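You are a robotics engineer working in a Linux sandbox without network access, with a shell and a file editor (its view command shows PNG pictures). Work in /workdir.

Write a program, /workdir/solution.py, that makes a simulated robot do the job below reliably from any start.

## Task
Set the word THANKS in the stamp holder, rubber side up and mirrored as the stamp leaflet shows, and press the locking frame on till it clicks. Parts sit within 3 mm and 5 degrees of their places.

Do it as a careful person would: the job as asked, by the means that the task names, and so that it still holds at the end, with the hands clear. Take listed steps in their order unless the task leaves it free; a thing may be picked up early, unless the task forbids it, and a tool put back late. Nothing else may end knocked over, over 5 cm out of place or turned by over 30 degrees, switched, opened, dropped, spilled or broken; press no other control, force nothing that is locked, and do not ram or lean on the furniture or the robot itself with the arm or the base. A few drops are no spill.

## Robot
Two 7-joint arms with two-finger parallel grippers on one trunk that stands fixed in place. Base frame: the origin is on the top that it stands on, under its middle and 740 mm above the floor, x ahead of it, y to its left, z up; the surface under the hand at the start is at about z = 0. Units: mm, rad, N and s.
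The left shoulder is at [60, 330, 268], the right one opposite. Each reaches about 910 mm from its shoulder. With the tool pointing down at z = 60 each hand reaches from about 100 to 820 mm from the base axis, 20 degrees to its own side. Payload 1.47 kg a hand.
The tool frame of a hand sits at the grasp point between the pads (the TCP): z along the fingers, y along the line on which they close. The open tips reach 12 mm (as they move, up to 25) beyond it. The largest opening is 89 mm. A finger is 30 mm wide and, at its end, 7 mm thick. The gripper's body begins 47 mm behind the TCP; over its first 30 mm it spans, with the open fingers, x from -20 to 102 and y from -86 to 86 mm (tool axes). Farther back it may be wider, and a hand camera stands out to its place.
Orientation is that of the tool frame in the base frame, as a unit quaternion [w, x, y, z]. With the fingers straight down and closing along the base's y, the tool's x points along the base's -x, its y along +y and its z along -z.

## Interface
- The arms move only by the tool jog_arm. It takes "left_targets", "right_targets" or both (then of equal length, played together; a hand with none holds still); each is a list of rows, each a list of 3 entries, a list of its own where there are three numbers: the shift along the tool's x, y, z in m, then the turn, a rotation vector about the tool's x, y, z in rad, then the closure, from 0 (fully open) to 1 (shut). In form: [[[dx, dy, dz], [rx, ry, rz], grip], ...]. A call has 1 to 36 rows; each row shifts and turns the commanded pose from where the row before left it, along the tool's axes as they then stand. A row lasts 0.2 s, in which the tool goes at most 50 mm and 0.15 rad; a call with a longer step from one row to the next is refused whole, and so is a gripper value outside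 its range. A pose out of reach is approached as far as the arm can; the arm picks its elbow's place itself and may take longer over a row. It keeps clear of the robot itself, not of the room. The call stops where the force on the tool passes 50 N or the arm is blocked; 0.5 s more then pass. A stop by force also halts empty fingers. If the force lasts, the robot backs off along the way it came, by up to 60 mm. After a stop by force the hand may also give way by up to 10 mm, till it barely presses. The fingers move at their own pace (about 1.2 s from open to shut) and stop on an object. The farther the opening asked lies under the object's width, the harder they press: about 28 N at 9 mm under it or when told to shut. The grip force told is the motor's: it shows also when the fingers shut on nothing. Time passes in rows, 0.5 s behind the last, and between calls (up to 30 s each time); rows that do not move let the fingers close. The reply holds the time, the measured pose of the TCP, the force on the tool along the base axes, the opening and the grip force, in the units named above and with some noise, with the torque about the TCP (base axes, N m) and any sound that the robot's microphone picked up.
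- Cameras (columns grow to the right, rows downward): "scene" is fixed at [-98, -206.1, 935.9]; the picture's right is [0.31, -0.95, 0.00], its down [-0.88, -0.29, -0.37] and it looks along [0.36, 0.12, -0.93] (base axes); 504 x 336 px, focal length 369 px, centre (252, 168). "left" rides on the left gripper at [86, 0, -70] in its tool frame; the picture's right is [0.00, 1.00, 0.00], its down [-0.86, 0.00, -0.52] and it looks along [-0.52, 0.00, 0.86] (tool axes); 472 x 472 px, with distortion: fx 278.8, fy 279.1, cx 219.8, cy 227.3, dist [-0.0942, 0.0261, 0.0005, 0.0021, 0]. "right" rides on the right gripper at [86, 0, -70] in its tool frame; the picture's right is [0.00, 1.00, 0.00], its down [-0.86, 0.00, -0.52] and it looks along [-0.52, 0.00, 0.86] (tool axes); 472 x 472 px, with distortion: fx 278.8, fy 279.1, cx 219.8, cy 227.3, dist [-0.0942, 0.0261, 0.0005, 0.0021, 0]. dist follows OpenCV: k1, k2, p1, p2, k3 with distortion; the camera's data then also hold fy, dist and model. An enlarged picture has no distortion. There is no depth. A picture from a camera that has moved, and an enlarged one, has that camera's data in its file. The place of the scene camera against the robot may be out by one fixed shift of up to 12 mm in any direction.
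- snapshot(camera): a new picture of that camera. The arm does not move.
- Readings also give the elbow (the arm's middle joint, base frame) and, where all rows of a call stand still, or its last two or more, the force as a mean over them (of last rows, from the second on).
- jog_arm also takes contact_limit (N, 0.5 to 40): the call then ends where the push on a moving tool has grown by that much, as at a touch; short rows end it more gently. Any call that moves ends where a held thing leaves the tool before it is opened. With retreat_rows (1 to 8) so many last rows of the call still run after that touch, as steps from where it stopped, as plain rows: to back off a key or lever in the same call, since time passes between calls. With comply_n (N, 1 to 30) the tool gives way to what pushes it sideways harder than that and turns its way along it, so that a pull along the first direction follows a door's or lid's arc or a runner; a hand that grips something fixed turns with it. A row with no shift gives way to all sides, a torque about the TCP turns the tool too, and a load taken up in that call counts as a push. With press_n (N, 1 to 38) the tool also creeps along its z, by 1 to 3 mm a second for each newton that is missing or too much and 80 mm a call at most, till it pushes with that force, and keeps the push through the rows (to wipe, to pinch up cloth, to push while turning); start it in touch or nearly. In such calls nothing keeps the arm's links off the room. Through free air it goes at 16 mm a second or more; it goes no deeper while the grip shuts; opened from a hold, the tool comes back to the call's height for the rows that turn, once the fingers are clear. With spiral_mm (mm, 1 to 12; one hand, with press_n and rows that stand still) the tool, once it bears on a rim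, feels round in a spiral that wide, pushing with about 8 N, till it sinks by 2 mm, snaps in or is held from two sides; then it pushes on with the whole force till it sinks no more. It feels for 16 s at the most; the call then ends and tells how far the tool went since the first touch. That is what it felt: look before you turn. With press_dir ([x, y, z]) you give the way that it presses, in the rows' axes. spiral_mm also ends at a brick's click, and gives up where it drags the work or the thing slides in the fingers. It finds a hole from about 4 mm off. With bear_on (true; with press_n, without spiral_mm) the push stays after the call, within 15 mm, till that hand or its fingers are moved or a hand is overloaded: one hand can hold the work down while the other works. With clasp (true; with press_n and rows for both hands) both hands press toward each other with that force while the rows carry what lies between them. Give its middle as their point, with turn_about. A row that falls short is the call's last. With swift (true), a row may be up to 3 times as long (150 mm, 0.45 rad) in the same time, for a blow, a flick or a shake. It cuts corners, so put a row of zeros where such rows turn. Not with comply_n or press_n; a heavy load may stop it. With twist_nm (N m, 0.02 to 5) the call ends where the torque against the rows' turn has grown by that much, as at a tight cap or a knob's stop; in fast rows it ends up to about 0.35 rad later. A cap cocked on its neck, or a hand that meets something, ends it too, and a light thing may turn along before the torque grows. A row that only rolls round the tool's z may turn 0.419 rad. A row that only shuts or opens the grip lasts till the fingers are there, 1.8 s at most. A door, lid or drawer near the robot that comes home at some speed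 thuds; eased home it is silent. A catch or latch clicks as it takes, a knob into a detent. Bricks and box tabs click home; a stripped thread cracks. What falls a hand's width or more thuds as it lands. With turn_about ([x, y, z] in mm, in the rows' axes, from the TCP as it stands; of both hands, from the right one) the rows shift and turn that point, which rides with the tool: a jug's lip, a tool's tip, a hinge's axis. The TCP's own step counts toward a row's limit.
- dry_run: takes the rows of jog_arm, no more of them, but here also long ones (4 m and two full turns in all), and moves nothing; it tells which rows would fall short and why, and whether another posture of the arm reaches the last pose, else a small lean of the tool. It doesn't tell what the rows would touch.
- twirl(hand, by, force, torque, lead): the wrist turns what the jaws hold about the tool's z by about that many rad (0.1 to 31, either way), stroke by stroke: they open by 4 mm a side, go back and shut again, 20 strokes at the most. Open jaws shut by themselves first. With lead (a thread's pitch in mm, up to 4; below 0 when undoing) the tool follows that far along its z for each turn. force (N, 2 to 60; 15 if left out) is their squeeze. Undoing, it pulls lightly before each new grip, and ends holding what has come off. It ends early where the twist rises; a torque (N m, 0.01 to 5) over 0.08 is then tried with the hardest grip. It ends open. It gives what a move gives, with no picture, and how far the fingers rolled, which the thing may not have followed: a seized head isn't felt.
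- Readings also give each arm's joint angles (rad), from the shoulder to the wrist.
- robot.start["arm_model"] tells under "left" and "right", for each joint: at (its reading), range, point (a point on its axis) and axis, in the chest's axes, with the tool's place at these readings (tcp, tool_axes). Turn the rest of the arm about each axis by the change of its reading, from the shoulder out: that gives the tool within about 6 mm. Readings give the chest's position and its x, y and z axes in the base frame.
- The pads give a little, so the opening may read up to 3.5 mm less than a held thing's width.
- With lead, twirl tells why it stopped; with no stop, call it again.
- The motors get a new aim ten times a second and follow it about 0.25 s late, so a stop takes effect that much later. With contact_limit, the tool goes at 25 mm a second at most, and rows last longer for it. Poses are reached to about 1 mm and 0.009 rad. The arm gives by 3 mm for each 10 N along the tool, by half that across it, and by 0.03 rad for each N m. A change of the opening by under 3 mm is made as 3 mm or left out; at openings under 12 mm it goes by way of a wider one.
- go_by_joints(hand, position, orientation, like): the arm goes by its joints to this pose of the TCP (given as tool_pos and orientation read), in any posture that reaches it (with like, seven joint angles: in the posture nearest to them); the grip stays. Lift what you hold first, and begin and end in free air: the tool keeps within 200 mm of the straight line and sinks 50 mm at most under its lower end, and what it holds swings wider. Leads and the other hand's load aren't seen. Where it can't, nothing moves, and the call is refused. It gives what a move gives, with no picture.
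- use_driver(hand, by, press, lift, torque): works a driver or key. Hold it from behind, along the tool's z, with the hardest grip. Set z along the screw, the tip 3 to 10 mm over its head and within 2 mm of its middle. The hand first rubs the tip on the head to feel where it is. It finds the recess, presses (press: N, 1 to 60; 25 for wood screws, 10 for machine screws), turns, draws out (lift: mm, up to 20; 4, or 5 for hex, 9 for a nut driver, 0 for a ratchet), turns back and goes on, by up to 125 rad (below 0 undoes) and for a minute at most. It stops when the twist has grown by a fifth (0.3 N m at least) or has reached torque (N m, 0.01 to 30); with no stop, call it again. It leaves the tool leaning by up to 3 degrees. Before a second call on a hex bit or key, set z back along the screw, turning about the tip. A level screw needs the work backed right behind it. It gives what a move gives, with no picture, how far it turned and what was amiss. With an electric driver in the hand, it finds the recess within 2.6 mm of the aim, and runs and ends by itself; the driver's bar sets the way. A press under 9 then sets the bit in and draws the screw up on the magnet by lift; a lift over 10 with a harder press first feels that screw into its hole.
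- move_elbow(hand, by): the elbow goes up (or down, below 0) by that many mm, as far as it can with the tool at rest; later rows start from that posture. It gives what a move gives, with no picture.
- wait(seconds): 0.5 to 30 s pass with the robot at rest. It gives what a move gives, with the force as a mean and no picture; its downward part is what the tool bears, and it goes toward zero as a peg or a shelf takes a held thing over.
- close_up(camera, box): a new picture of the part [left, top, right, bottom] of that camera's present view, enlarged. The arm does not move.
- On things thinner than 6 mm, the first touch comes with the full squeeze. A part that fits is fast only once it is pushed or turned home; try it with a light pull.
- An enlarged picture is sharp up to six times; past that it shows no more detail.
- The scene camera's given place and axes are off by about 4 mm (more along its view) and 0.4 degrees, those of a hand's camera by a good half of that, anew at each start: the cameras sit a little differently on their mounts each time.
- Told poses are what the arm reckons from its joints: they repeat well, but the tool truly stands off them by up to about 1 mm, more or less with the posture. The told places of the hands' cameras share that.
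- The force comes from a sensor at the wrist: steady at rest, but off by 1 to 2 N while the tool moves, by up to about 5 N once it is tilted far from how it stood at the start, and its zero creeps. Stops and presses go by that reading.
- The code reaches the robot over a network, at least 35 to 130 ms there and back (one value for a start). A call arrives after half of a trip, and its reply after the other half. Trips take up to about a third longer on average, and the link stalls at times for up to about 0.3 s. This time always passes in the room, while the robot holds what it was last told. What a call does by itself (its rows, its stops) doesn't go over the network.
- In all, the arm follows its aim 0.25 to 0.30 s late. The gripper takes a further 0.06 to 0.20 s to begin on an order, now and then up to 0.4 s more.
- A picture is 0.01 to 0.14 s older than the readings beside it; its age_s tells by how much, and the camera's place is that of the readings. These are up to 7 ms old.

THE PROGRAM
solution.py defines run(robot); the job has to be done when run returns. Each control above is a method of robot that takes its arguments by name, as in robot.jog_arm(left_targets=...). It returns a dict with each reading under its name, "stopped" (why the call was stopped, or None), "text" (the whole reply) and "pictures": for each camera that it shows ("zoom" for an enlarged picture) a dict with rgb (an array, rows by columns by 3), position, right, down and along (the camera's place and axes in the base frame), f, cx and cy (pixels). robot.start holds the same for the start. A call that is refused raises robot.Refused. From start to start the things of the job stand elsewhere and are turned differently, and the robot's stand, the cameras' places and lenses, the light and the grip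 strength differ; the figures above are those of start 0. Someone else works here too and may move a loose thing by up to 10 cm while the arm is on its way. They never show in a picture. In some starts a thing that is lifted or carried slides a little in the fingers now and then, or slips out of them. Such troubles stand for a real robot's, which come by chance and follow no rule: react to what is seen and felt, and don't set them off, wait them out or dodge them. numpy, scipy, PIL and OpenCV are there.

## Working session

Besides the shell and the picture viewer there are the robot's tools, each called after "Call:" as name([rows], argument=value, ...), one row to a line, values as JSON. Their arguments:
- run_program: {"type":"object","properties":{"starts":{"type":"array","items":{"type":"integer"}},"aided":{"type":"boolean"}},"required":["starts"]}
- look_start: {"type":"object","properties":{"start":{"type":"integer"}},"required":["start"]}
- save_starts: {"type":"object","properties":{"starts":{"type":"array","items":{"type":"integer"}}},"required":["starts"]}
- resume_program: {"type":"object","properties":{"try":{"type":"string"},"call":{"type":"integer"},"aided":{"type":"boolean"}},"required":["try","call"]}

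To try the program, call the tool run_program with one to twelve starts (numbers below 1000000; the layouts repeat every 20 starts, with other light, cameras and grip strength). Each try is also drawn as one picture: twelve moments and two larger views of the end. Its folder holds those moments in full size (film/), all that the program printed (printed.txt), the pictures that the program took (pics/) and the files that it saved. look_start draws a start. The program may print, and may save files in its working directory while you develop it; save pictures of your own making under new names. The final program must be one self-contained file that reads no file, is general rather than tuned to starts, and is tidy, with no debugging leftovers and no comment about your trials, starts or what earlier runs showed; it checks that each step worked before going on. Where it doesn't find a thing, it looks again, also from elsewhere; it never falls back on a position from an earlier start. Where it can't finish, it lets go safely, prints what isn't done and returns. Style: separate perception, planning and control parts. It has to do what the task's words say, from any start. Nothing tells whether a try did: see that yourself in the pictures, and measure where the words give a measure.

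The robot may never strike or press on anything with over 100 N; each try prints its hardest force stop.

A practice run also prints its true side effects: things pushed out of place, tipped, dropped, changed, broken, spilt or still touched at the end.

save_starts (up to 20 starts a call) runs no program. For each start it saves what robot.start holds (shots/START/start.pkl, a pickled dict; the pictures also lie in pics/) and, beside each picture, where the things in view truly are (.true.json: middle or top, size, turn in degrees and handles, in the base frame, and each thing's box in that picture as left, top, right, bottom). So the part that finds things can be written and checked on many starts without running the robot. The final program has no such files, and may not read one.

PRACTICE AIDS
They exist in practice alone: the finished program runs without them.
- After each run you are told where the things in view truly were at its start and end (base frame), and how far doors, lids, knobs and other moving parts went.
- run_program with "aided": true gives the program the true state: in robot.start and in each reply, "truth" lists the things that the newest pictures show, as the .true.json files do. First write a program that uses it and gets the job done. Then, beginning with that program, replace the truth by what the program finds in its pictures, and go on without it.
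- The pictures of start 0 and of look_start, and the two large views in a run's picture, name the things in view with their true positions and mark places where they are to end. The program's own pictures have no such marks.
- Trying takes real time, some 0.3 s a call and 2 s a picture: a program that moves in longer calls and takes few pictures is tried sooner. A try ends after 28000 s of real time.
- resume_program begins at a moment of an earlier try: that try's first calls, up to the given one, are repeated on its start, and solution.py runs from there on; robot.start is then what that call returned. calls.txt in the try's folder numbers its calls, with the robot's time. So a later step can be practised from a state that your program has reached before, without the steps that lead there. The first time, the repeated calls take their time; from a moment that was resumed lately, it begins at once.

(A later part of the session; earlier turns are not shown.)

```bash
cd /workdir/dev; cat src/p3_find.py src/p4_scene.py
```

```text
def tones(rgb):
    """Lightness and two colour differences, in which a colour cast is a mere offset."""
    red, green, blue = np.moveaxis(np.log(np.asarray(rgb, np.float32) + 6), -1, 0)
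    return np.stack([0.15 * (red + green + blue), red - green, (red + green - 2 * blue) * 0.577], -1)


class Pattern:
    """What something flat looks like from above, drawn in its own frame."""

    def __init__(self, half, step, colour):
        self.step = step
        self.half = np.round(np.divide(half, step)).astype(int)
        self.fine = np.full((*(8 * (2 * self.half[::-1] + 1)), 3), colour, np.uint8)

    def spot(self, point):
        return tuple(np.round(8 * (np.divide(point, self.step) + self.half + 0.5) - 0.5).astype(int).tolist())

    def patch(self, half, colour, middle=(0, 0)):
        cv2.rectangle(self.fine, self.spot(np.subtract(middle, half)), self.spot(np.add(middle, half)), colour, -1)
        return self

    def strokes(self, lines, width, colour):
        for line in lines:
            cv2.polylines(self.fine, [np.array([self.spot(p) for p in line])], False, colour, round(8 * width / self.step))
        return self

    def search(self, view, centre, radius, yaws, look=tones):
        """The best match for each yaw on the level of the centre, as (score, pose), the best first."""
        drawn = look(cv2.GaussianBlur(cv2.resize(self.fine, None, fx=1 / 8, fy=1 / 8, interpolation=cv2.INTER_AREA),
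                                      (0, 0), 0.6))
        image = look(cv2.GaussianBlur(view.rgb, (0, 0), max(0.5, 0.5 * self.step * view.scale(centre))))
        margin = int(radius / self.step)
        reach = self.half + margin
        results = []
        for yaw in yaws:
            frame = level_pose(*centre, yaw)
            scores = cv2.matchTemplate(view.flattened(image, frame, reach, self.step), drawn, cv2.TM_CCOEFF_NORMED)
            _, score, _, spot = cv2.minMaxLoc(np.nan_to_num(scores))
            results.append((score, frame @ pose(at=(*((np.array(spot) - margin) * self.step), 0))))
        return sorted(results, key=lambda result: -result[0])


def holder_pattern(seated):
    pattern = Pattern(np.add(HOLDER_HALF, 9), 2, MAT_COLOUR).patch(HOLDER_HALF, WOOD_COLOUR)
    for index, letter in enumerate(WORD):
        pattern.patch(POCKET_HALF, HEAD_COLOUR if letter in seated else POCKET_COLOUR, (pocket_x(index), 0))
    return pattern


def make_patterns():
    mat_half = (BOARD_HALF[0] - RAIL_WIDTH, BOARD_HALF[1])
    patterns = {
        BOARD: Pattern(np.add(mat_half, 16), 4, TABLE_COLOUR).patch(mat_half, MAT_COLOUR),
        FRAME: Pattern(np.add(FRAME_HALF, 9), 2, MAT_COLOUR).patch(FRAME_HALF, PAPER_COLOUR)
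        .patch(FRAME_WINDOW, MAT_COLOUR),
        LEAFLET: Pattern((LEAFLET_HALF_WIDTH + 30, 18), 3, TABLE_COLOUR)
        .patch((LEAFLET_HALF_WIDTH, 20), PAPER_COLOUR, (0, 20)),
    }
    for letter, lines in STROKES.items():
        patterns[letter] = (Pattern(PEG_BODY, 0.5, (100,) * 3).patch(PEG_PAD, PAPER_COLOUR)
                            .strokes(lines, STROKE_WIDTH, (55,) * 3))
    return patterns


PATTERNS = make_patterns()


def find_board(view, centre):
    """The board's pose, with its y pointing away from the robot."""
    score, at = PATTERNS[BOARD].search(view, (*centre, MAT_TOP), 260, np.arange(-126, -53, 3) * DEG)[0]
    if score < 0.3:
        return None
    return fit_pose([view], BOARD, shifted(at, -Z * MAT_TOP), reaches=(8, 5, 3)).pose


def white_balance(view, board):
    """The gains that give the mat its own colour."""
    grid = np.stack(np.meshgrid(np.arange(-190, 191, 8), np.arange(-100, 101, 8), [MAT_TOP]), -1).reshape(-1, 3)
    points = apply(board, grid)
    return MAT_COLOUR / np.median(sample(view.smooth, view.project(points[view.shows(points)])[None])[0], axis=0)


def find_leaflet(view, board):
    yaws = heading(board[:3, 0]) + np.arange(-20, 21) * DEG
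    centre = apply(board, (0, BOARD_HALF[1] + 90, 0))
    matches = PATTERNS[LEAFLET].search(view, centre, 190, yaws, look=lambda rgb: tones(rgb)[..., 1:] @ np.float32([-1, 1]))
    return matches[0][1] if matches[0][0] > 0.4 else None


def find_bar(view, pattern, height, board):
    """The holder's or the frame's rough pose on the mat, from a view of the whole board; or None."""
    score, at = pattern.search(view, (*board[:2, 3], MAT_TOP + height), 220, np.arange(-180, 0, 4) * DEG)[0]
    note('bar', height, score, at[:3, 3])  # DEV
    return shifted(at, -Z * height) if score > 0.35 else None


def track(views, shape, last, blockers=(), freedom=ON_LEVEL, enough=0.92):
    """The fit of something that lies within some millimetres of a pose."""
    best = fit_pose(views, shape, last, freedom, (1.5, 0.8, 0.5), blockers=blockers)
    for nudge in sorted(itertools.product(range(-9, 10, 3), (-4, 0, 4), [0]), key=np.linalg.norm):
        if best.support > enough or best.count == 0:
            break
        fit = fit_pose(views, shape, last @ pose(at=nudge), freedom, (4, 2.5, 1.5, 0.8, 0.5), blockers=blockers)
        best = max(best, fit, key=lambda option: option.support)
    return best


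def paint_map(view, letter, slack=1.0):
    """How much each pixel looks like the paint of a letter's peg, from 0 to 1."""
    hue, leeway, pale, full = PAINTS[letter]
    _, a, b = np.moveaxis(tones(view.smooth), -1, 0)
    off = np.abs(wrap(np.arctan2(b, a) - hue * DEG)) / (slack * leeway * DEG)
    saturation = np.hypot(a, b) * np.interp(view.smooth[..., 1], (168, 192), (1, 1.8))  # highlights are washed out
    bright = np.clip((view.smooth.max(-1) - 20) / 15, 0, 1)
    return np.clip(3 - 3 * off, 0, 1) * np.clip((saturation - pale) / (full - pale), 0, 1) * bright


def paint_spots(view, letter, level, allowed, count=8):
    """Places on a level where a view shows a peg's paint, as (amount, point), the likeliest first."""
    size = 9 * view.scale(view.on_level(view.size / 2, level))
    amount = cv2.GaussianBlur(paint_map(view, letter).astype(np.float32), (0, 0), size)
    peaks = np.argwhere((amount >= cv2.dilate(amount, np.ones((int(2 * size) | 1,) * 2))) & (amount > 0.015))
    points = view.on_level(peaks[:, ::-1], level)
    keep = view.shows(points, 0) & allowed(points)
    return sorted(zip(amount[tuple(peaks.T)][keep], points[keep]), key=lambda spot: -spot[0])[:count]


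def resting(axes, point, level):
    """A peg turned in a given way that rests on a level, with its middle over a point."""
    at = pose(axes, np.r_[point[:2], 0] - axes @ PEG_MIDDLE)
    return shifted(at, Z * (level - lowest_of(at)))


def lowest_of(peg):
    return apply(peg, PEG_CORNERS)[:, 2].min()


def middle_of(peg):
    return apply(peg, PEG_MIDDLE)


def stands(peg):
    return peg[2, 2] > np.cos(12 * DEG)


UPRIGHT, ON_SIDE, ON_HEAD = np.eye(3), turn(Y * np.pi / 2), turn(X * np.pi)
ON_SHOULDER = turn(X * (np.pi / 2 + np.arctan((PEG_FOOT[1] - PEG_BODY[1]) / (PEG_BODY_TOP - PEG_SHOULDER))))
RESTS = (UPRIGHT, ON_SIDE, ON_SHOULDER, ON_HEAD)
SURE_PEG = 0.68  # the support from which a peg's fit leaves no doubt
LEANING = [turn(Y * tilt * DEG) @ turn(Z * roll * DEG) for tilt in range(15, 166, 15) for roll in (0, 45, 90, 135)]


def grey(rgb):
    return np.float32(rgb).min(-1)


def shows_letter(view, peg):
    return unit(apply(inverse(peg), view.eye) - Z * PEG_HEIGHT)[2] > 0.35


def turned_round(view, letter, peg):
    """Whether a view shows a peg's letter half a turn from where its pose has it."""
    if letter in SAME_UPSIDE_DOWN or not shows_letter(view, peg):
        return False
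    as_posed, turned = (fit_pose([view], LETTERS[letter], at, NEARLY_FIXED, (0.6, 0.4)).support for at in (peg, peg @ HALF_TURN))
    return turned > as_posed + 0.08


def standing_guesses(view, letter, near, levels):
    """Poses of a standing peg whose letter matches the view."""
    yaws = np.arange(0, 180 if letter in SAME_UPSIDE_DOWN else 360, 8) * DEG
    guesses = []
    for level in levels:
        centre = view.on_level(view.project(near + Z * 10), level + PEG_PAD_TOP + 0.7)
        score, at = PATTERNS[letter].search(view, centre, 26, yaws, look=grey)[0]
        if score > 0.45:
            guesses.append(shifted(at, -Z * (PEG_PAD_TOP + 0.7)))
    return guesses


def edge_guesses(view, near, rests, levels):
    """Poses of a peg that rests near a point, by how well its edges match those of the view, the best first."""
    scale = view.scale(near)
    blurred = cv2.GaussianBlur(view.rgb, (0, 0), 0.5 * scale)
    slope_x, slope_y = (cv2.Sobel(blurred, cv2.CV_32F, *order, scale=scale / 8) for order in ((1, 0), (0, 1)))
    spots = view.project(near) + 1.5 * scale * np.array(list(itertools.product(range(-11, 12), repeat=2)))
    guesses = []
    for level, rest, yaw in itertools.product(levels, rests, np.arange(0, 360, 9) * DEG):
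        at = resting(turn(Z * yaw) @ rest, near, level)
        points, directions, _ = (part[::3] for part in PEG.edges_seen(apply(inverse(at), view.eye)))
        pixels = view.project(apply(at, points))
        along = np.float32(unit(view.project(apply(at, points + directions)) - pixels))
        placed = spots[:, None] + pixels - view.project(middle_of(at))
        across = sample(slope_x, placed) * along[:, 1:] - sample(slope_y, placed) * along[:, :1]
        scores = np.minimum(np.linalg.norm(across, axis=-1), 18).mean(1)
        guesses.append((scores.max(), resting(at[:3, :3], view.on_level(spots[scores.argmax()], middle_of(at)[2]), level)))
    return [at for _, at in sorted(guesses, key=lambda guess: -guess[0])]


class Blob:
    """The pixels of a peg near a point: those more like its paint than like anything around it."""

    def __init__(self, view, letter, near):
        self.view, self.near, self.shrink = view, near, max(1, int(view.scale(near) / 1.5))
        size = view.size // self.shrink

        def small(image):
            return cv2.resize(image, tuple(size), interpolation=cv2.INTER_AREA)

        paint, colour = small(paint_map(view, letter)), tones(small(view.smooth))[..., 1:]
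        pixels = np.stack(np.meshgrid(*(np.arange(n) for n in size)), -1) * self.shrink
        offset = (pixels - view.project(near)) / view.scale(near)
        away, sector = np.linalg.norm(offset, axis=-1), np.round(np.arctan2(offset[..., 1], offset[..., 0]) * 1.5)
        seed, rim = (paint > 0.5) & (away < 28), (paint < 0.1) & (away > 28) & (away < 42)
        similar = [other for other in WORD if 0 < abs(PAINTS[other][0] - PAINTS[letter][0]) < 30]
        self.lead = paint - sum(small(paint_map(view, other)) for other in similar)
        self.mask = np.zeros_like(seed)
        if seed.sum() >= 20 and rim.any():
            around = [np.median(colour[rim & (sector == k)], axis=0) for k in np.unique(sector[rim])]
            unlike_around = np.linalg.norm(colour[..., None, :] - around, axis=-1).min(-1)
            alike = np.linalg.norm(colour - np.median(colour[seed], axis=0), axis=-1) < 1.3 * unlike_around
            alike |= small(paint_map(view, letter, slack=2.2)) > 0.8
            labels = cv2.connectedComponents(cv2.morphologyEx(np.uint8(alike), cv2.MORPH_OPEN, np.ones((3, 3))))[1]
            votes = np.bincount(labels[seed], minlength=2)[1:]
            self.mask = (labels == 1 + votes.argmax()) & votes.any()

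    def outline(self, at, with_pad):
        """A peg in a pose as the view would show it, with or without its pad, whose grey may pass for paint."""
        image = np.zeros(self.mask.shape, np.uint8)
        foot, body, pad, _ = PEG.boxes
        shows_pad = apply(inverse(at), self.view.eye)[2] > PEG_PAD_TOP
        for box, value in [(foot, 1), (body, 1)] + [(pad, int(with_pad))] * int(shows_pad):
            corners = (self.view.project(apply(at, box.corners())) + 0.5) / self.shrink - 0.5
            cv2.fillConvexPoly(image, cv2.convexHull(np.round(16 * corners).astype(np.int32)), value, shift=4)
        return image > 0

    def overlap(self, at, pads=(False, True)):
        outlines = [self.outline(at, with_pad) for with_pad in pads]
        return max((outline & self.mask).sum() / max((outline | self.mask).sum(), 1) for outline in outlines)

    def bears_paint(self, at):
        """Whether the view shows the peg's own paint where it is in this pose, rather than none or a similar one."""
        inside = self.outline(at, False)
        return self.lead[inside].sum() > 0.08 * inside.sum()

    def centre_of(self, mask):
        moments = cv2.moments(np.uint8(mask))
        return (np.array([moments['m10'], moments['m01']]) / max(moments['m00'], 1) + 0.5) * self.shrink - 0.5

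    def guesses(self, rests, levels):
        """The poses that best match the blob, two for each way to rest and each level, the best first."""
        guesses, centre = [], self.centre_of(self.mask)
        for level, rest in itertools.product(levels if self.mask.any() else (), rests):
            middle = self.view.on_level(centre, middle_of(resting(rest, self.near, level))[2])
            options = []
            for yaw, with_pad in itertools.product(np.arange(0, 360, 10) * DEG, (False, True)):
                at = resting(turn(Z * yaw) @ rest, middle, level)
                if shows_letter(self.view, at) or not with_pad:
                    at = shifted(at, middle - self.view.on_level(self.centre_of(self.outline(at, with_pad)), middle[2]))
                    options.append((self.overlap(at, [with_pad]), yaw, at))
            options.sort(key=lambda option: -option[0])
            guesses += [options[0], next(option for option in options if abs(wrap(option[1] - options[0][1])) > 60 * DEG)]
        return [at for score, _, at in sorted(guesses, key=lambda guess: -guess[0]) if score > 0.5]


def find_peg(view, letter, near, scene, last=None):
    """The fit of a letter's peg near a point, whether it stands, lies or leans on something; or None."""
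    levels, blockers, blob = scene.levels_near(near), scene.blockers([letter]), Blob(view, letter, near)
    options = []

    def consider(guesses, freedom, reaches, handicap=0.0):
        for at in guesses:
            shape = LETTERED[letter] if shows_letter(view, at) else PEG
            fit = fit_pose([view], shape, at, freedom, reaches, blockers=blockers)
            if turned_round(view, letter, fit.pose):
                fit = fit_pose([view], shape, fit.pose @ HALF_TURN, freedom, reaches, blockers=blockers)
            aloft = scene.peg_gap(fit.pose)
            if fit.support > (0.4 if aloft > -18 else 0.75) and fit.count > 40 and blob.bears_paint(fit.pose):
                options.append((fit.support + blob.overlap(fit.pose) - 0.02 * min(abs(aloft), 15) - handicap, fit))

    def by_edges(rests, heights):
        guesses = edge_guesses(view, near, rests, heights) if blob.lead.max() > 0.9 and blob.mask.any() else []
        return list(filter(blob.bears_paint, guesses[:50]))[:14]

    def best_rating():
        return max((rating for rating, _ in options), default=0.0)

    def best_support():
        return max((fit.support for _, fit in options), default=0.0)

    standing = standing_guesses(view, letter, near, levels)
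    consider(standing, ON_LEVEL, (1.5, 0.8, 0.5))
    if last is not None:
        nudged = [shifted(last, (x, y, 0)) for x in (-2, 0, 2) for y in (-2, 0, 2)]
        consider(nudged, ON_LEVEL, (2, 1.2, 0.6))
        if scene.is_propped(last):
            consider(nudged, ANY_WAY, (2, 1.2, 0.8, 0.5))
    if best_support() < 0.7:
        consider(blob.guesses(RESTS, levels), ON_LEVEL, (3, 2, 1.2, 0.6))
    if best_support() < 0.7:
        consider(by_edges(RESTS, levels), ON_LEVEL, (2, 1.2, 0.6))
    if best_rating() < 1.45 and best_support() < 0.82 and len(levels) > 1:
        consider(standing + blob.guesses(LEANING, [np.mean(levels)])[:24], ANY_WAY, (3, 2, 1.2, 0.8, 0.5), 0.15)
    if best_support() < 0.7:
        consider(by_edges(LEANING, [np.mean(levels)]), ANY_WAY, (2, 1.2, 0.8, 0.5), 0.15)
    note('  peg', letter, [(round(r, 2), round(f.support, 2), int(np.degrees(np.arccos(min(1, f.pose[2, 2]))))) for r, f in sorted(options, key=lambda o: -o[0])[:3]])  # DEV
    rating, fit = max(options, key=lambda option: option[0], default=(0.0, None))
    return fit if rating > 0.95 or fit and fit.support > SURE_PEG else None


def is_seated(view, letter, scene):
    """Whether a view shows a letter's peg at the bottom of its pocket and the right way round."""
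    at, blockers = scene.holder @ seat(letter), scene.blockers([letter, BOARD])
    fit = fit_pose([view], LETTERED[letter], at, (1, 1, 4, 0.05, 0.05, 0.05), (1.5, 1, 0.6, 0.4), blockers=blockers)
    head = pose(at=Z * PEG_HEIGHT)
    note('seated?', letter, apply(inverse(at @ head) @ fit.pose @ head, (0, 0, 0)), round(fit.support, 2))  # DEV
    in_place = is_near(fit.pose @ head, at @ head, 2.2, 4)
    return fit.support > 0.68 and in_place and not turned_round(view, letter, fit.pose)


def lies_flat(frame):
    return abs(frame[2, 2]) > np.cos(4 * DEG) and apply(frame, FRAME_MIDDLE)[2] < MAT_TOP + FRAME_HEIGHT


def face_up(frame):
    """A pose with the frame's plate in the same place, and with its z upward."""
    return frame if frame[2, 2] > 0 else frame @ FRAME_OVER


def frame_guesses(view, centre):
    """Poses of a tilted or level frame around the best match for it in a view."""
    _, seen = PATTERNS[FRAME].search(view, (*centre[:2], MAT_TOP + 18), 200, np.arange(-180, 0, 3) * DEG, look=grey)[0]
    spots = view.project(apply(seen, [(0, aside, 0) for aside in range(-18, 19, 6)]))
    middles = [middle for height in range(4, 53, 8) for middle in view.on_level(spots, height)]
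    tilts = [turn(Y * pitch * DEG) @ turn(X * roll * DEG) for pitch in (-10, -5, 0, 5, 10) for roll in range(-90, 90, 10)]
    return [pose(seen[:3, :3] @ tilt, middle) @ pose(at=-FRAME_MIDDLE) for middle in middles for tilt in tilts]


def find_fallen_frame(views, centre, scene):
    """The fit of the frame, which may lie either way up or lean on something, from views from several sides; or None."""
    def lightness(view, guesses, offsets):
        points = np.array([(x, y, FRAME_MIDDLE[2], 1) for x in range(-60, 61, 12) for y in offsets])
        return sample(grey(view.smooth), view.project((guesses @ points.T).transpose(0, 2, 1)[..., :3])).mean(1)

    def rating(fit):
        return fit.support - 0.03 * min(abs(scene.frame_gap(fit.pose)), 10)

    guesses = np.array([guess for view in views for guess in frame_guesses(view, centre)])
    contrast = sum(lightness(view, guesses, (-20, -13, 13, 20)) - lightness(view, guesses, (-30, 0, 30)) for view in views)
    blockers = scene.blockers([FRAME, BOARD])
    fits = [fit_pose(views, FRAME, guess, ANY_WAY, (6, 4, 2.5, 1.5, 1), blockers=blockers)
            for guess in guesses[np.argsort(-contrast)[:12]]]
    best = max(fits + [Fit(fit.pose @ FRAME_OVER, fit.support, fit.count) for fit in fits], key=rating)
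    note('fallen', [(round(f.support, 2), f.count) for f in fits[:6]], apply(best.pose, FRAME_MIDDLE), best.pose[:3, 2], round(rating(best), 2), scene.frame_gap(best.pose))  # DEV
    return best if rating(best) > 0.55 and best.count > 300 else None


def find_held(views, shape, tool, part_in_tool, blockers):
    """The fit of a part between the fingers, which may have slid along them or swung about their line."""
    def slid(along_x, along_z, swing, across=0.0):
        return tool @ pose(turn(Y * swing), (along_x, across, 20 + along_z)) @ pose(at=(0, 0, -20)) @ part_in_tool

    def promise(at):
        matches = match_edges(views[0], shape, at, 0.8, blockers)
        return np.minimum(matches.strength, 2 * EDGE_CLEAR).sum() / (len(matches.points) + 20)

    def fitted(at):
        return fit_pose(views, shape, at, (3, 0.7, 3, 0.01, 0.1, 0.01), (0.9, 0.6, 0.4, 0.3), tool[:3, :3], blockers)

    def rating(fit):
        distance, angle = gap(fit.pose, tool @ part_in_tool)
        return fit.support * fit.count / (fit.count + 10) - 0.01 * min(distance + 20 * angle, 6)

    nudges = [(0, 0, 0), (0, 0, 0, 0.6), (0, 0, 0, -0.6), (0.6, 0.5, 0), (-0.6, -0.5, 0), (0, 0, 0.04), (0, 0, -0.04)]
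    fits = [fitted(slid(*nudge)) for nudge in nudges]
    if max(fit.support for fit in fits) < (0.68 if shape is FRAME else 0.86):
        slides = itertools.product(np.arange(-6, 7, 1.5), np.arange(-3, 10, 1.5), (0, -0.1, 0.1, -0.25, 0.25, -0.45, 0.45))
        fits += [fitted(at) for at in sorted((slid(*slide) for slide in slides), key=promise, reverse=True)[:16]]
    for _ in range(2):
        best = max(fits, key=rating).pose
        fits += [fitted(best @ inverse(tool @ part_in_tool) @ slid(*nudge)) for nudge in nudges[1:]]
    return max(fits, key=rating)


class Scene:
    """What is known of the things on the table. A thing without a pose has to be looked for."""

    def __init__(self):
        self.board = self.leaflet = self.holder = self.frame = None
        self.loose = {}
        self.seated = set()

    def pegs(self):
        seated = {letter: self.holder @ seat(letter) for letter in self.seated if self.holder is not None}
        return {**self.loose, **seated}

    def parts(self, without=()):
        """Shapes and poses of the known things; those left out are named by their letter or their shape."""
        named = [(shape, shape, at) for shape, at in
                 ((BOARD, self.board), (LEAFLET, self.leaflet), (HOLDER, self.holder), (FRAME, self.frame))]
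        named += [(letter, PEG, at) for letter, at in self.pegs().items()]
        return [(shape, at) for name, shape, at in named if at is not None and name not in without]

    def solids(self, without=()):
        return [box for shape, at in self.parts(without) for box in shape.solids(at)]

    def blockers(self, without=()):
        """Boxes that hide edges from a camera, but not those of a thing that stands on them."""
        return [box for shape, at in self.parts([*without, LEAFLET])
                for box in shape.solids(at, 1.0 if shape is PEG else -0.5)]

    def levels_under(self, points):
        """The height of what lies under each point."""
        levels = np.zeros(len(points))
        for box in self.solids(without=[*WORD, LEAFLET]):
            inside = box.distance(np.c_[points[:, :2], np.full(len(points), box.pose[2, 3])]) < 0
            levels[inside] = np.maximum(levels[inside], box.pose[2, 3] + box.half[2])
        for letter in WORD * (self.holder is not None):
            floor = self.holder @ seat(letter)
            half, height = (PEG_BODY, PEG_PAD_TOP) if letter in self.seated else (POCKET_HALF, 0)
            levels[(np.abs(apply(inverse(floor), points)[:, :2]) < half).all(1)] = floor[2, 3] + height
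        return levels

    def levels_near(self, point):
        """The heights on which a peg seen at about this point may rest."""
        around = point + 7 * np.array([(x, y, 0) for x in range(-4, 5) for y in range(-4, 5)])
        return sorted(set(np.round(self.levels_under(around))))

    def peg_gap(self, peg):
        """The gap from a peg in a pose to what lies under it; below 0 where they overlap."""
        points = apply(peg, PEG_SKIN)
        return (points[:, 2] - self.levels_under(points)).min() - SKIN_DEPTH

    def is_propped(self, peg):
        """Whether a peg leans on something, rather than standing or lying flat."""
        lean = min(abs(angle_between(peg[:3, 2], Z) - np.arccos(rest[2, 2])) for rest in RESTS)
        return lean > 0.5 * DEG or abs(self.peg_gap(peg)) > 1

    def frame_gap(self, frame, without=()):
        """The least gap from the frame in a pose to the table and what stands on it; below 0 where they overlap."""
        points = apply(frame, FRAME_SKIN)
        return min(points[:, 2].min(), *(box.distance(points).min() for box in self.solids([FRAME, *without]))) - SKIN_DEPTH

    def frame_height(self):
        """How far the frame lies above its seat on the holder; infinite unless it is down around the pegs."""
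        if self.frame is None or self.holder is None:
            return np.inf
        corners = FRAME_CORNERS * np.where(self.frame[:3, 0] @ self.holder[:3, 0] < 0, (-1, -1, 1), 1)
        off = apply(inverse(self.holder @ FRAME_SEAT) @ self.frame, corners) - FRAME_CORNERS
        return off[:, 2].mean() if np.abs(off[:, :2]).max() < 3 and off[:, 2].max() < 12 else np.inf
```

```bash
cd /workdir/dev; sed -n 1,420p src/p5_plan.py
```

```text
# ======================================================================================
# Planning
# ======================================================================================

DOWN = np.diag([1.0, -1.0, -1.0])
WIDEST, FINGER_HALF_WIDTH, FINGER_LENGTH = 89.0, 15.0, 37.0
WORKER, HELPER = 'right', 'left'
PRESS_OPENING = 25.0
CARRY_HEIGHTS = (105.0, 125.0, 160.0, 210.0, 280.0, 360.0)
# By how much the fingers open wider than a part, and what that costs.
SPARE_OPENINGS = ((14, 0), (9, 8))
MEETING_PLACE = np.array([345.0, 0.0, 330.0])
STEEPEST_HOOK = 35 * DEG
# The cost of a place from which a peg has to be moved once more before it gets any further.
AWKWARD_PLACE = 60.0


def tool_axes(azimuth, tilt=0.0):
    """Fingers down, the camera's side toward an azimuth; a tilt lifts the camera."""
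    return turn(Z * azimuth) @ DOWN @ turn(Y * tilt)


def lean_and_azimuth(axes):
    """A tool's orientation as a turn about the vertical followed by a lean away from it."""
    lean = unit(np.cross(-Z, axes[:, 2])) * angle_between(-Z, axes[:, 2])
    return lean, heading(turn(-lean) @ axes[:, 0])


def finger_reach(opening):
    return float(np.interp(opening, (38, 46, 67, WIDEST), (25, 23.2, 19.5, 12)))


def finger_boxes(opening):
    tip, half, wide = finger_reach(opening), opening / 2, FINGER_HALF_WIDTH
    steps = ((7, 0, 8), (13, 8, FINGER_LENGTH), (24, FINGER_LENGTH, 62))
    return [Box((-wide, side * half, tip - near), (wide, side * (half + thick), tip - far))
            for side in (-1, 1) for thick, near, far in steps]


def finger_shade(tool, opening):
    """The room next to shut fingers, where their edges and those of a held part cannot be told apart."""
    return [Box((-FINGER_HALF_WIDTH, side * (opening / 2 - 2.3), -10), (FINGER_HALF_WIDTH, side * (opening / 2 + 5), 24), tool)
            for side in (-1, 1)]


class ArmModel:
    """An arm's joints and the room that its hand takes."""

    SPARE_ANGLE = 0.2

    def __init__(self, model, chest, mount):
        self.zero, self.range = np.array(model['at']), np.array(model['range'])
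        self.points, self.axes = apply(chest, model['point']), np.array(model['axis']) @ chest[:3, :3].T
        self.tool = chest @ pose(np.transpose(model['tool_axes']), model['tcp'])
        self.shoulder = self.points[0]
        self.mount = mount
        self.body = [Box((-24, -64, -100), (27, 64, -45)), Box((-42, -52, -290), (42, 52, -100)),
                     Box((-66, -30, -125), (-36, 30, -83)), Box((20, -22, -105), (mount[0, 3], 22, -72)),
                     Box((-18, -18, -30), (18, 18, 5), mount)]

    def forward(self, joints):
        """The tool's pose, and a point on each joint's axis with that axis."""
        rotation, shift, points, axes = np.eye(3), np.zeros(3), [], []
        for angle, point, axis in zip(joints - self.zero, self.points, self.axes):
            points.append(rotation @ point + shift)
            axes.append(rotation @ axis)
            rotation = rotation @ turn(axis * angle)
            shift = points[-1] - rotation @ point
        return pose(rotation, shift) @ self.tool, np.array(points), np.array(axes)

    def solve(self, target, joints, elbow_lean=0.0):
        """Joint angles for a tool pose, reached from the given ones; or None."""
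        joints = np.array(joints, float)
        for _ in range(25):
            tool, points, axes = self.forward(joints)
            miss = np.r_[(target[:3, 3] - tool[:3, 3]) / 300, turn_vector(target[:3, :3] @ tool[:3, :3].T),
                         0.15 * (elbow_lean - joints[2])]
            slope = np.vstack([np.cross(axes, tool[:3, 3] - points).T / 300, axes.T, 0.15 * np.eye(7)[2]])
            step = np.linalg.solve(slope.T @ slope + 1e-3 * np.eye(7), slope.T @ miss)
            joints += step / max(1.0, np.abs(step).max() / 0.6)
            if np.abs(miss[:6]).max() < 0.01 and np.abs(step).max() < 0.05:
                return joints
        return None

    def strain(self, joints):
        """0 for an easy posture, rising toward a joint's end or a straight wrist, and infinite beyond."""
        if joints is None:
            return np.inf
        spare = min((joints - self.range[:, 0]).min(), (self.range[:, 1] - joints).min(), joints[5])
        return np.inf if spare < self.SPARE_ANGLE else max(0.0, 0.6 - spare)

    def posture(self, target):
        seed = self.zero.copy()
        seed[0] += self.axes[0, 2] * (heading(target[:3, 3] - self.shoulder) - heading(self.tool[:3, 3] - self.shoulder))
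        tool, _, axes = self.forward(seed)
        seed[6] += axes[6, 2] * wrap(lean_and_azimuth(target[:3, :3])[1] - lean_and_azimuth(tool[:3, :3])[1])
        joints = self.solve(target, seed)
        if joints is not None:
            joints[6] = wrap(joints[6])
        return joints

    @functools.lru_cache(maxsize=None)
    def skin(self, opening):
        """Points on the hand, and for each by how many grades it needs more room than a fingertip."""
        fingers = np.vstack([box.skin(3 if box.pose[2, 3] > -15 else 7) for box in finger_boxes(opening)])
        body = np.vstack([box.skin(13) for box in self.body])
        return np.vstack([fingers, body]), np.repeat((0, 2), (len(fingers), len(body)))

    def limbs(self, joints):
        """Points around the elbow, the forearm and the wrist."""
        points = self.forward(joints)[1]
        middles = np.vstack([points[2], np.linspace(points[3], points[4], 7), points[6]])
        return (middles[:, None] + 60 * unit(np.array(list(itertools.product((-1, 0, 1), repeat=3))))).reshape(-1, 3)


class Relief:
    """The height of the obstacles over the table, swollen by each of several margins (its grades).

    The arms also keep away from the wall on the right and from the shelf over the table's far side.
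    """

    SHELF_FRONT, SHELF_UNDERSIDE = 415, 555
    MARGINS = (1.5, 3, 5, 7.5, 10, 13)
    CORNER, SIZE = np.array([-100, -650]), np.array([800, 1300])

    def __init__(self, boxes, columns):
        heights = np.zeros(self.SIZE[::-1], np.float32)
        outlines = [(corners[:, 2].max(), corners[:, :2]) for corners in (box.corners() for box in boxes)]
        circle = np.array([turn(Z * angle)[:2, 0] for angle in np.arange(24) * np.pi / 12])
        outlines += [(top, middle[:2] + radius * circle) for middle, radius, top in columns]
        for top, outline in sorted(outlines, key=lambda pair: pair[0]):
            cv2.fillConvexPoly(heights, cv2.convexHull(np.int32(np.round(16 * (outline - self.CORNER)))), top, shift=4)
        self.wall, self.layers, swollen = -590, [], 0
        for margin in self.MARGINS:
            size = 2 * (int(margin) - swollen) + 1
            heights, swollen = cv2.dilate(heights, cv2.getStructuringElement(cv2.MORPH_ELLIPSE, (size, size))), int(margin)
            self.layers.append(heights + margin)
        self.layers = np.array(self.layers)

    def clear(self, points, grades):
        if (points[:, 1] < self.wall).any() or ((points[:, 0] > self.SHELF_FRONT) & (points[:, 2] > self.SHELF_UNDERSIDE)).any():
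            return False
        cells = np.clip(np.rint(points[:, :2] - self.CORNER).astype(int), 0, self.SIZE - 1)
        return bool((points[:, 2] >= self.layers[grades, cells[:, 1], cells[:, 0]]).all())

    def crowding(self, points, extra_grades):
        """0 where the points have ample room, more where they have little, and infinite where they have none."""
        for grade, cost in enumerate((np.inf, 18.0, 10.0, 4.0)):
            if not self.clear(points, grade + extra_grades):
                return cost
        return 0.0


def cheapest_first(options, extra_cost):
    """Go through (cost, option) pairs by their cost plus an extra one, which is worked out only when needed."""
    heap = [(cost, index, False) for index, (cost, _) in enumerate(options)]
    heapq.heapify(heap)
    while heap:
        cost, index, complete = heapq.heappop(heap)
        if complete:
            yield options[index][1]
        elif np.isfinite(extra := extra_cost(options[index][1])):
            heapq.heappush(heap, (cost + extra, index, True))


@dataclass
class Grasp:
    """A way to take a part: the tool's pose in the part's frame, the width gripped and the opening before."""
    hand: str
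    tool: np.ndarray
    width: float
    opening: float


def settled(peg):
    """Where a peg comes to rest when it is let go in this pose."""
    lean = angle_between(peg[:3, 2], Z)
    if lean > 30 * DEG:
        return peg
    return resting(turn(unit(np.cross(peg[:3, 2], Z)) * lean) @ peg[:3, :3], peg[:3, 3], lowest_of(peg))


def flat_frame(point, yaw, over):
    """The frame lying on the mat under a point, face up or turned over."""
    at = level_pose(*point[:2], MAT_TOP, yaw)
    return shifted(at, -Z * FRAME_TAB) @ FRAME_OVER if over else at


def squared(part_in_tool):
    """A part's pose in the tool once the fingers have shut on it and pushed it square and to their middle."""
    axes = part_in_tool[:3, :3]
    across = axes[:, np.abs(axes[1]).argmax()]
    across = across * np.sign(across[1])
    pads = pose(at=(0, 0, 20))
    result = pads @ pose(turn(unit(np.cross(across, Y)) * angle_between(across, Y))) @ inverse(pads) @ part_in_tool
    return shifted(result, -Y * middle_of(result)[1])


# Ways for the fingers to close on a peg, as tool axes in its frame: on its broad sides, its narrow sides or its ends.
BROAD_SIDES, NARROW_SIDES, ENDS = (0, 1), (2, 3), (4, 5)
PEG_HOLDS = [tool_axes(spin * DEG) for spin in (180, 0, 90, 270)] + [turn(X * roll * DEG) @ DOWN for roll in (90, -90)]


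@functools.lru_cache(maxsize=None)
def peg_grips(hold, pitch):
    """The places for fingers that come to a peg from one direction, as (cost, tool pose, width).

    The pitch is in degrees about the line on which they close. The cost grows as the pads cover less of the peg.
    """
    axes = PEG_HOLDS[hold] @ turn(Y * pitch * DEG)
    flat = np.abs(axes[:, 1]) < 0.5

    def face(half, low, high):
        ticks = [np.arange(a + 0.5, b) if spans else [0] for spans, a, b in zip(flat, (-half[0], -half[1], low), (*half, high))]
        return (np.array(list(itertools.product(*ticks))) - PEG_MIDDLE * flat) @ axes

    foot, body = face(PEG_FOOT, 0, PEG_SHOULDER), face(PEG_BODY, PEG_SHOULDER, PEG_BODY_TOP)
    letter = face(PEG_LETTER, PEG_PAD_TOP, PEG_HEIGHT)
    grips = []
    for across, depth in itertools.product(np.arange(-22.5, 23, 3), np.arange(-11, 11, 2)):
        def covered(points, margin=0.0):
            return ((np.abs(points[:, 0] - across) < FINGER_HALF_WIDTH + margin) & (points[:, 2] < depth + margin)).sum()

        if hold in ENDS:
            width, area = PEG_HEIGHT, 0.7 * covered(letter)
        elif hold in NARROW_SIDES:
            width, area = 2 * PEG_BODY[0], covered(foot) + covered(body)
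        elif covered(foot, 3.0):
            width, area = 2 * PEG_FOOT[1], 0.6 * covered(foot)
        else:
            width, area = 2 * PEG_BODY[1], covered(body)
        if area >= 50:
            at = PEG_MIDDLE + axes @ (across, 0, depth - finger_reach(width))
            grips.append((3000 / min(area, 320) + 0.1 * abs(across), pose(axes, at), width))
    return grips


class Planner:
    """Chooses grasps, places to set a peg down, and ways through the air."""

    BEYOND_VIEW = [Box((-100, 470, 0), (700, 650, 130)), Box((450, -650, 0), (700, -450, 110))]

    def __init__(self, scene, models):
        self.scene, self.models = scene, models
        self.columns = [(np.zeros(2), 36, 1000)] + [(model.shoulder, 52, 330) for model in models.values()]
        self.ruled_out = collections.defaultdict(list)
        self.laid_at = []
        self.arm_costs = {}

    def relief(self, without=(), slimmed=0):
        columns = [(middle, radius - slimmed, top) for middle, radius, top in self.columns]
        return Relief(self.BEYOND_VIEW + self.scene.solids(without), columns)

    def rule_out(self, hand, tool, distance, degrees):
        """Offer no more poses that are this near to one that failed."""
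        self.ruled_out[hand].append((tool, distance, degrees))

    def is_ruled_out(self, hand, tool):
        return any(is_near(tool, *failed) for failed in self.ruled_out[hand])

    def hand_cost(self, hand, tool, opening, relief):
        points, grades = self.models[hand].skin(round(opening))
        return relief.crowding(apply(tool, points), grades)

    def arm_cost(self, hand, tool, relief):
        """What it costs the arm to hold its tool in a pose; poses that are much alike share one answer."""
        key = (hand, *np.round(tool[:3, :3].ravel() * 12), *np.round(tool[:3, 3] / 25))
        if key not in self.arm_costs:
            model = self.models[hand]
            joints = model.posture(tool)
            strain = model.strain(joints)
            self.arm_costs[key] = 30 * strain if np.isfinite(strain) and relief.clear(model.limbs(joints), -1) else np.inf
        return self.arm_costs[key]

    def pose_cost(self, hand, tool, opening, relief):
        cost = np.inf if self.is_ruled_out(hand, tool) else self.hand_cost(hand, tool, opening, relief)
        return cost if cost == np.inf else cost + self.arm_cost(hand, tool, relief)

    def best_grasps(self, options, part, relief, own_cost=lambda grasp: 0.0):
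        """Of (cost, grasp) pairs, go through those for which the hand has room, the best first."""
        def extra_cost(grasp):
            cost, tool = own_cost(grasp), part @ grasp.tool
            if cost == np.inf or self.hand_cost(grasp.hand, tool, grasp.width, relief) == np.inf:
                return np.inf  # the fingers would shut on a neighbour as well
            return cost + self.pose_cost(grasp.hand, tool, grasp.opening, relief)

        return (grasp for grasp in cheapest_first(options, extra_cost) if not self.is_ruled_out(grasp.hand, part @ grasp.tool))

    def peg_grasps(self, letter, due):
        """Purposes and grasps for a loose peg, from those that finish it to those that only get it further."""
        peg = self.scene.loose[letter]
        if due and stands(peg):
            yield 'insert', self.grasps_for_pocket(letter, peg)
        for hand in (WORKER, HELPER):
            yield 'stand', self.grasps_for_moving(hand, letter, peg, upright=True)
            yield 'lay', self.grasps_for_moving(hand, letter, peg, upright=False)

    def grasps_for_pocket(self, letter, peg):
        """Grasps with which a standing peg goes straight into its pocket, the best first.

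        The fingers close across the row, and the camera looks at the pocket from the row's empty side.
        """
        options = [(cost + 0.4 * abs(pitch) + tight, Grasp(WORKER, tool, width, width + spare))
                   for hold in self.pocket_holds(letter) for pitch in range(-15, 26, 5)
                   for cost, tool, width in peg_grips(hold, pitch) for spare, tight in SPARE_OPENINGS
                   if width == 2 * PEG_BODY[1] and cost < 30]

        def own_cost(grasp):
            seen = self.foot_seen(grasp.tool)
            return 25 * (1 - seen) if seen >= 0.55 and self.room_in_row(letter, grasp.tool) >= 2.2 else np.inf

        yield from self.best_grasps(options, peg, self.relief([letter]), own_cost)

    def foot_seen(self, tool):
        """How much of a held peg's foot the camera sees past the fingers; it is what the peg is aimed by."""
        side = np.sign(tool[0, 0]) * PEG_FOOT[0]
        edge = apply(inverse(tool), np.linspace((side, PEG_FOOT[1], 0), (side, PEG_FOOT[1], PEG_SHOULDER), 12))
        edge[:, 1] = np.abs(edge[:, 1])
        eye = self.models[WORKER].mount[:3, 3] * (1, 0, 1)
        return 1 - np.any([box.hides(edge, eye) for box in finger_boxes(2 * PEG_BODY[1])], axis=0).mean()

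    def room_in_row(self, letter, tool):
        """The least gap from the fingers to the holder and the seated pegs, with the held peg in its pocket."""
        at = self.seated_pose(letter, tool) @ tool
        points, grades = self.models[WORKER].skin(round(2 * PEG_BODY[1]))
        points = apply(at, points[grades == 0])
        others = [self.scene.holder @ seat(other) for other in self.scene.seated]
        boxes = HOLDER.solids(self.scene.holder) + [PEG.solids(other)[1] for other in others]
        return min(box.distance(points).min() for box in boxes)

    @staticmethod
    def pocket_holds(letter):
        return BROAD_SIDES if letter in SAME_UPSIDE_DOWN else BROAD_SIDES[:1]

    def seated_pose(self, letter, tool):
        """A peg's pose in its pocket; one that reads the same upside down goes in the way that suits the grasp."""
        at = self.scene.holder @ seat(letter)
        return at @ HALF_TURN if letter in SAME_UPSIDE_DOWN and tool[0, 0] > 0 else at

    def grasps_for_moving(self, hand, letter, peg, upright):
        """Grasps with which a peg can be moved to a free place, to stand or else to lie there, the best first."""
        relief, spots, options = self.relief([letter]), self.free_spots(letter), []
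        points, grades = self.models[hand].skin(30)
        for hold, pitch in itertools.product(range(len(PEG_HOLDS)), range(-180, 180, 5)):
            axes = PEG_HOLDS[hold] @ turn(Y * pitch * DEG)
            rest = self.rest_for(axes, upright)
            turned = [peg[:3, :3] @ axes, rest @ axes]
            leans = [angle_between(option[:, 2], -Z) for option in turned]
            if max(abs(option[2, 1]) for option in turned) > 0.55 or max(leans) > 76 * DEG:
                continue
            sags = [(points @ option[2] - np.take(Relief.MARGINS, grades + 1)).min() for option in turned]
            ends = (shifted(peg, -Z * lowest_of(peg)), resting(rest, np.zeros(3), 0.0))
            effort = 12 * np.square(leans).sum() + 30 * abs(turned[0][2, 1])
            for cost, tool, width in peg_grips(hold, pitch):
                if min(at[2] @ tool[:, 3] + sag for at, sag in zip(ends, sags)) > 0:
                    options += [(cost + effort + tight, Grasp(hand, tool, width, width + spare))
                                for spare, tight in SPARE_OPENINGS]
        misses = collections.Counter()
        for grasp in self.best_grasps(options, peg, relief):
            kind = tuple(np.round(grasp.tool[:3, :3].ravel(), 2))
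            if misses[kind] < 2 and next(self.places(letter, grasp, upright, relief, spots), None) is not None:
                yield grasp
            else:
                misses[kind] += 1

    @staticmethod
    def rest_for(axes, upright):
        """How a peg that is held with these tool axes is let go, with the tool leaning least and no finger under it.

        An upright peg may be let go on an edge of its foot, from where it settles by itself.
        """
        if upright:
            lean = lean_and_azimuth(axes)[0]
            return turn(-unit(lean) * np.clip(np.linalg.norm(lean) - 30 * DEG, 0, 18 * DEG))
        rests = [lying @ turn(Z * roll) for lying in (ON_SIDE, ON_SHOULDER) for roll in (0, np.pi)]
        return min(rests, key=lambda rest: rest[2] @ axes[:, 2] + 3 * abs(rest[2] @ axes[:, 1]))

    def free_spots(self, letter):
        """Flat places with nothing near and well apart from each other, as (cost, point)."""
        grid = np.stack(np.meshgrid(np.arange(130, 460, 12), np.arange(-372, 375, 12), [0.0]), -1).reshape(-1, 3)
        levels = [self.scene.levels_under(grid + 24 * (turn(Z * a) @ X)) for a in np.arange(8) * np.pi / 4]
        grid[:, 2] = np.max(levels, axis=0)
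        others = self.scene.solids([letter, BOARD]) + BOARD.solids(self.scene.board)[1:]
        free = np.min([box.distance(grid + 14 * Z) for box in others]
                      + [np.linalg.norm(grid[:, :2] - middle[:2], axis=1) - radius - 64
                         for middle, radius, _ in self.columns], axis=0)
        costs = 0.4 * np.maximum(0, 60 - free) + 0.04 * np.linalg.norm(grid[:, :2] - (270, -40), axis=1)
        for other, at in self.scene.loose.items():
            if other != letter and not stands(at):
                costs += 0.2 * np.maximum(0, 150 - np.linalg.norm(grid - middle_of(at), axis=1))
        costs[(np.ptp(levels, axis=0) > 0.5) | (grid[:, 2] > MAT_TOP + 1) | (free < 34)] = np.inf
        spots = []
        while np.isfinite(costs.min()):
            spots.append((costs.min(), grid[costs.argmin()]))
            costs[np.linalg.norm(grid - spots[-1][1], axis=1) < 50] = np.inf
        return spots

    def places(self, letter, grasp, upright, relief=None, spots=None):
        """Poses in which a held peg can be let go and is then easy to take again, the best first."""
        relief, spots = relief or self.relief([letter]), spots or self.free_spots(letter)
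        rest = resting(self.rest_for(grasp.tool[:3, :3], upright), np.zeros(3), 0.0)
        options = [(cost, level_pose(*point, yaw) @ rest) for cost, point in spots for yaw in np.arange(0, 360, 20) * DEG
                   if grasp.hand == WORKER or point[1] > 0]
        if upright:
            retakes = [inverse(rest) @ settled(rest) @ pose(PEG_HOLDS[hold], PEG_HOLDS[hold] @ (4.5, 0, -48))
                       for hold in self.pocket_holds(letter)]
        else:
            options = [(cost, at) for cost, at in options if not any(is_near(at, other, 40, 30) for other in self.laid_at)]
            retakes = []
            for pitch in (-55, 60):
                axes = min((PEG_HOLDS[hold] @ turn(Y * pitch * DEG) for hold in BROAD_SIDES + NARROW_SIDES),
                           key=lambda option: rest[2, :3] @ option[:, 2])
                retakes.append(pose(axes, 26 * Z + 6 * rest[2, :3] - 25 * axes[:, 2]))

        def extra_cost(at):
            cost = self.pose_cost(grasp.hand, at @ grasp.tool, grasp.width + 10, relief)
            if cost == np.inf:
                return cost
```

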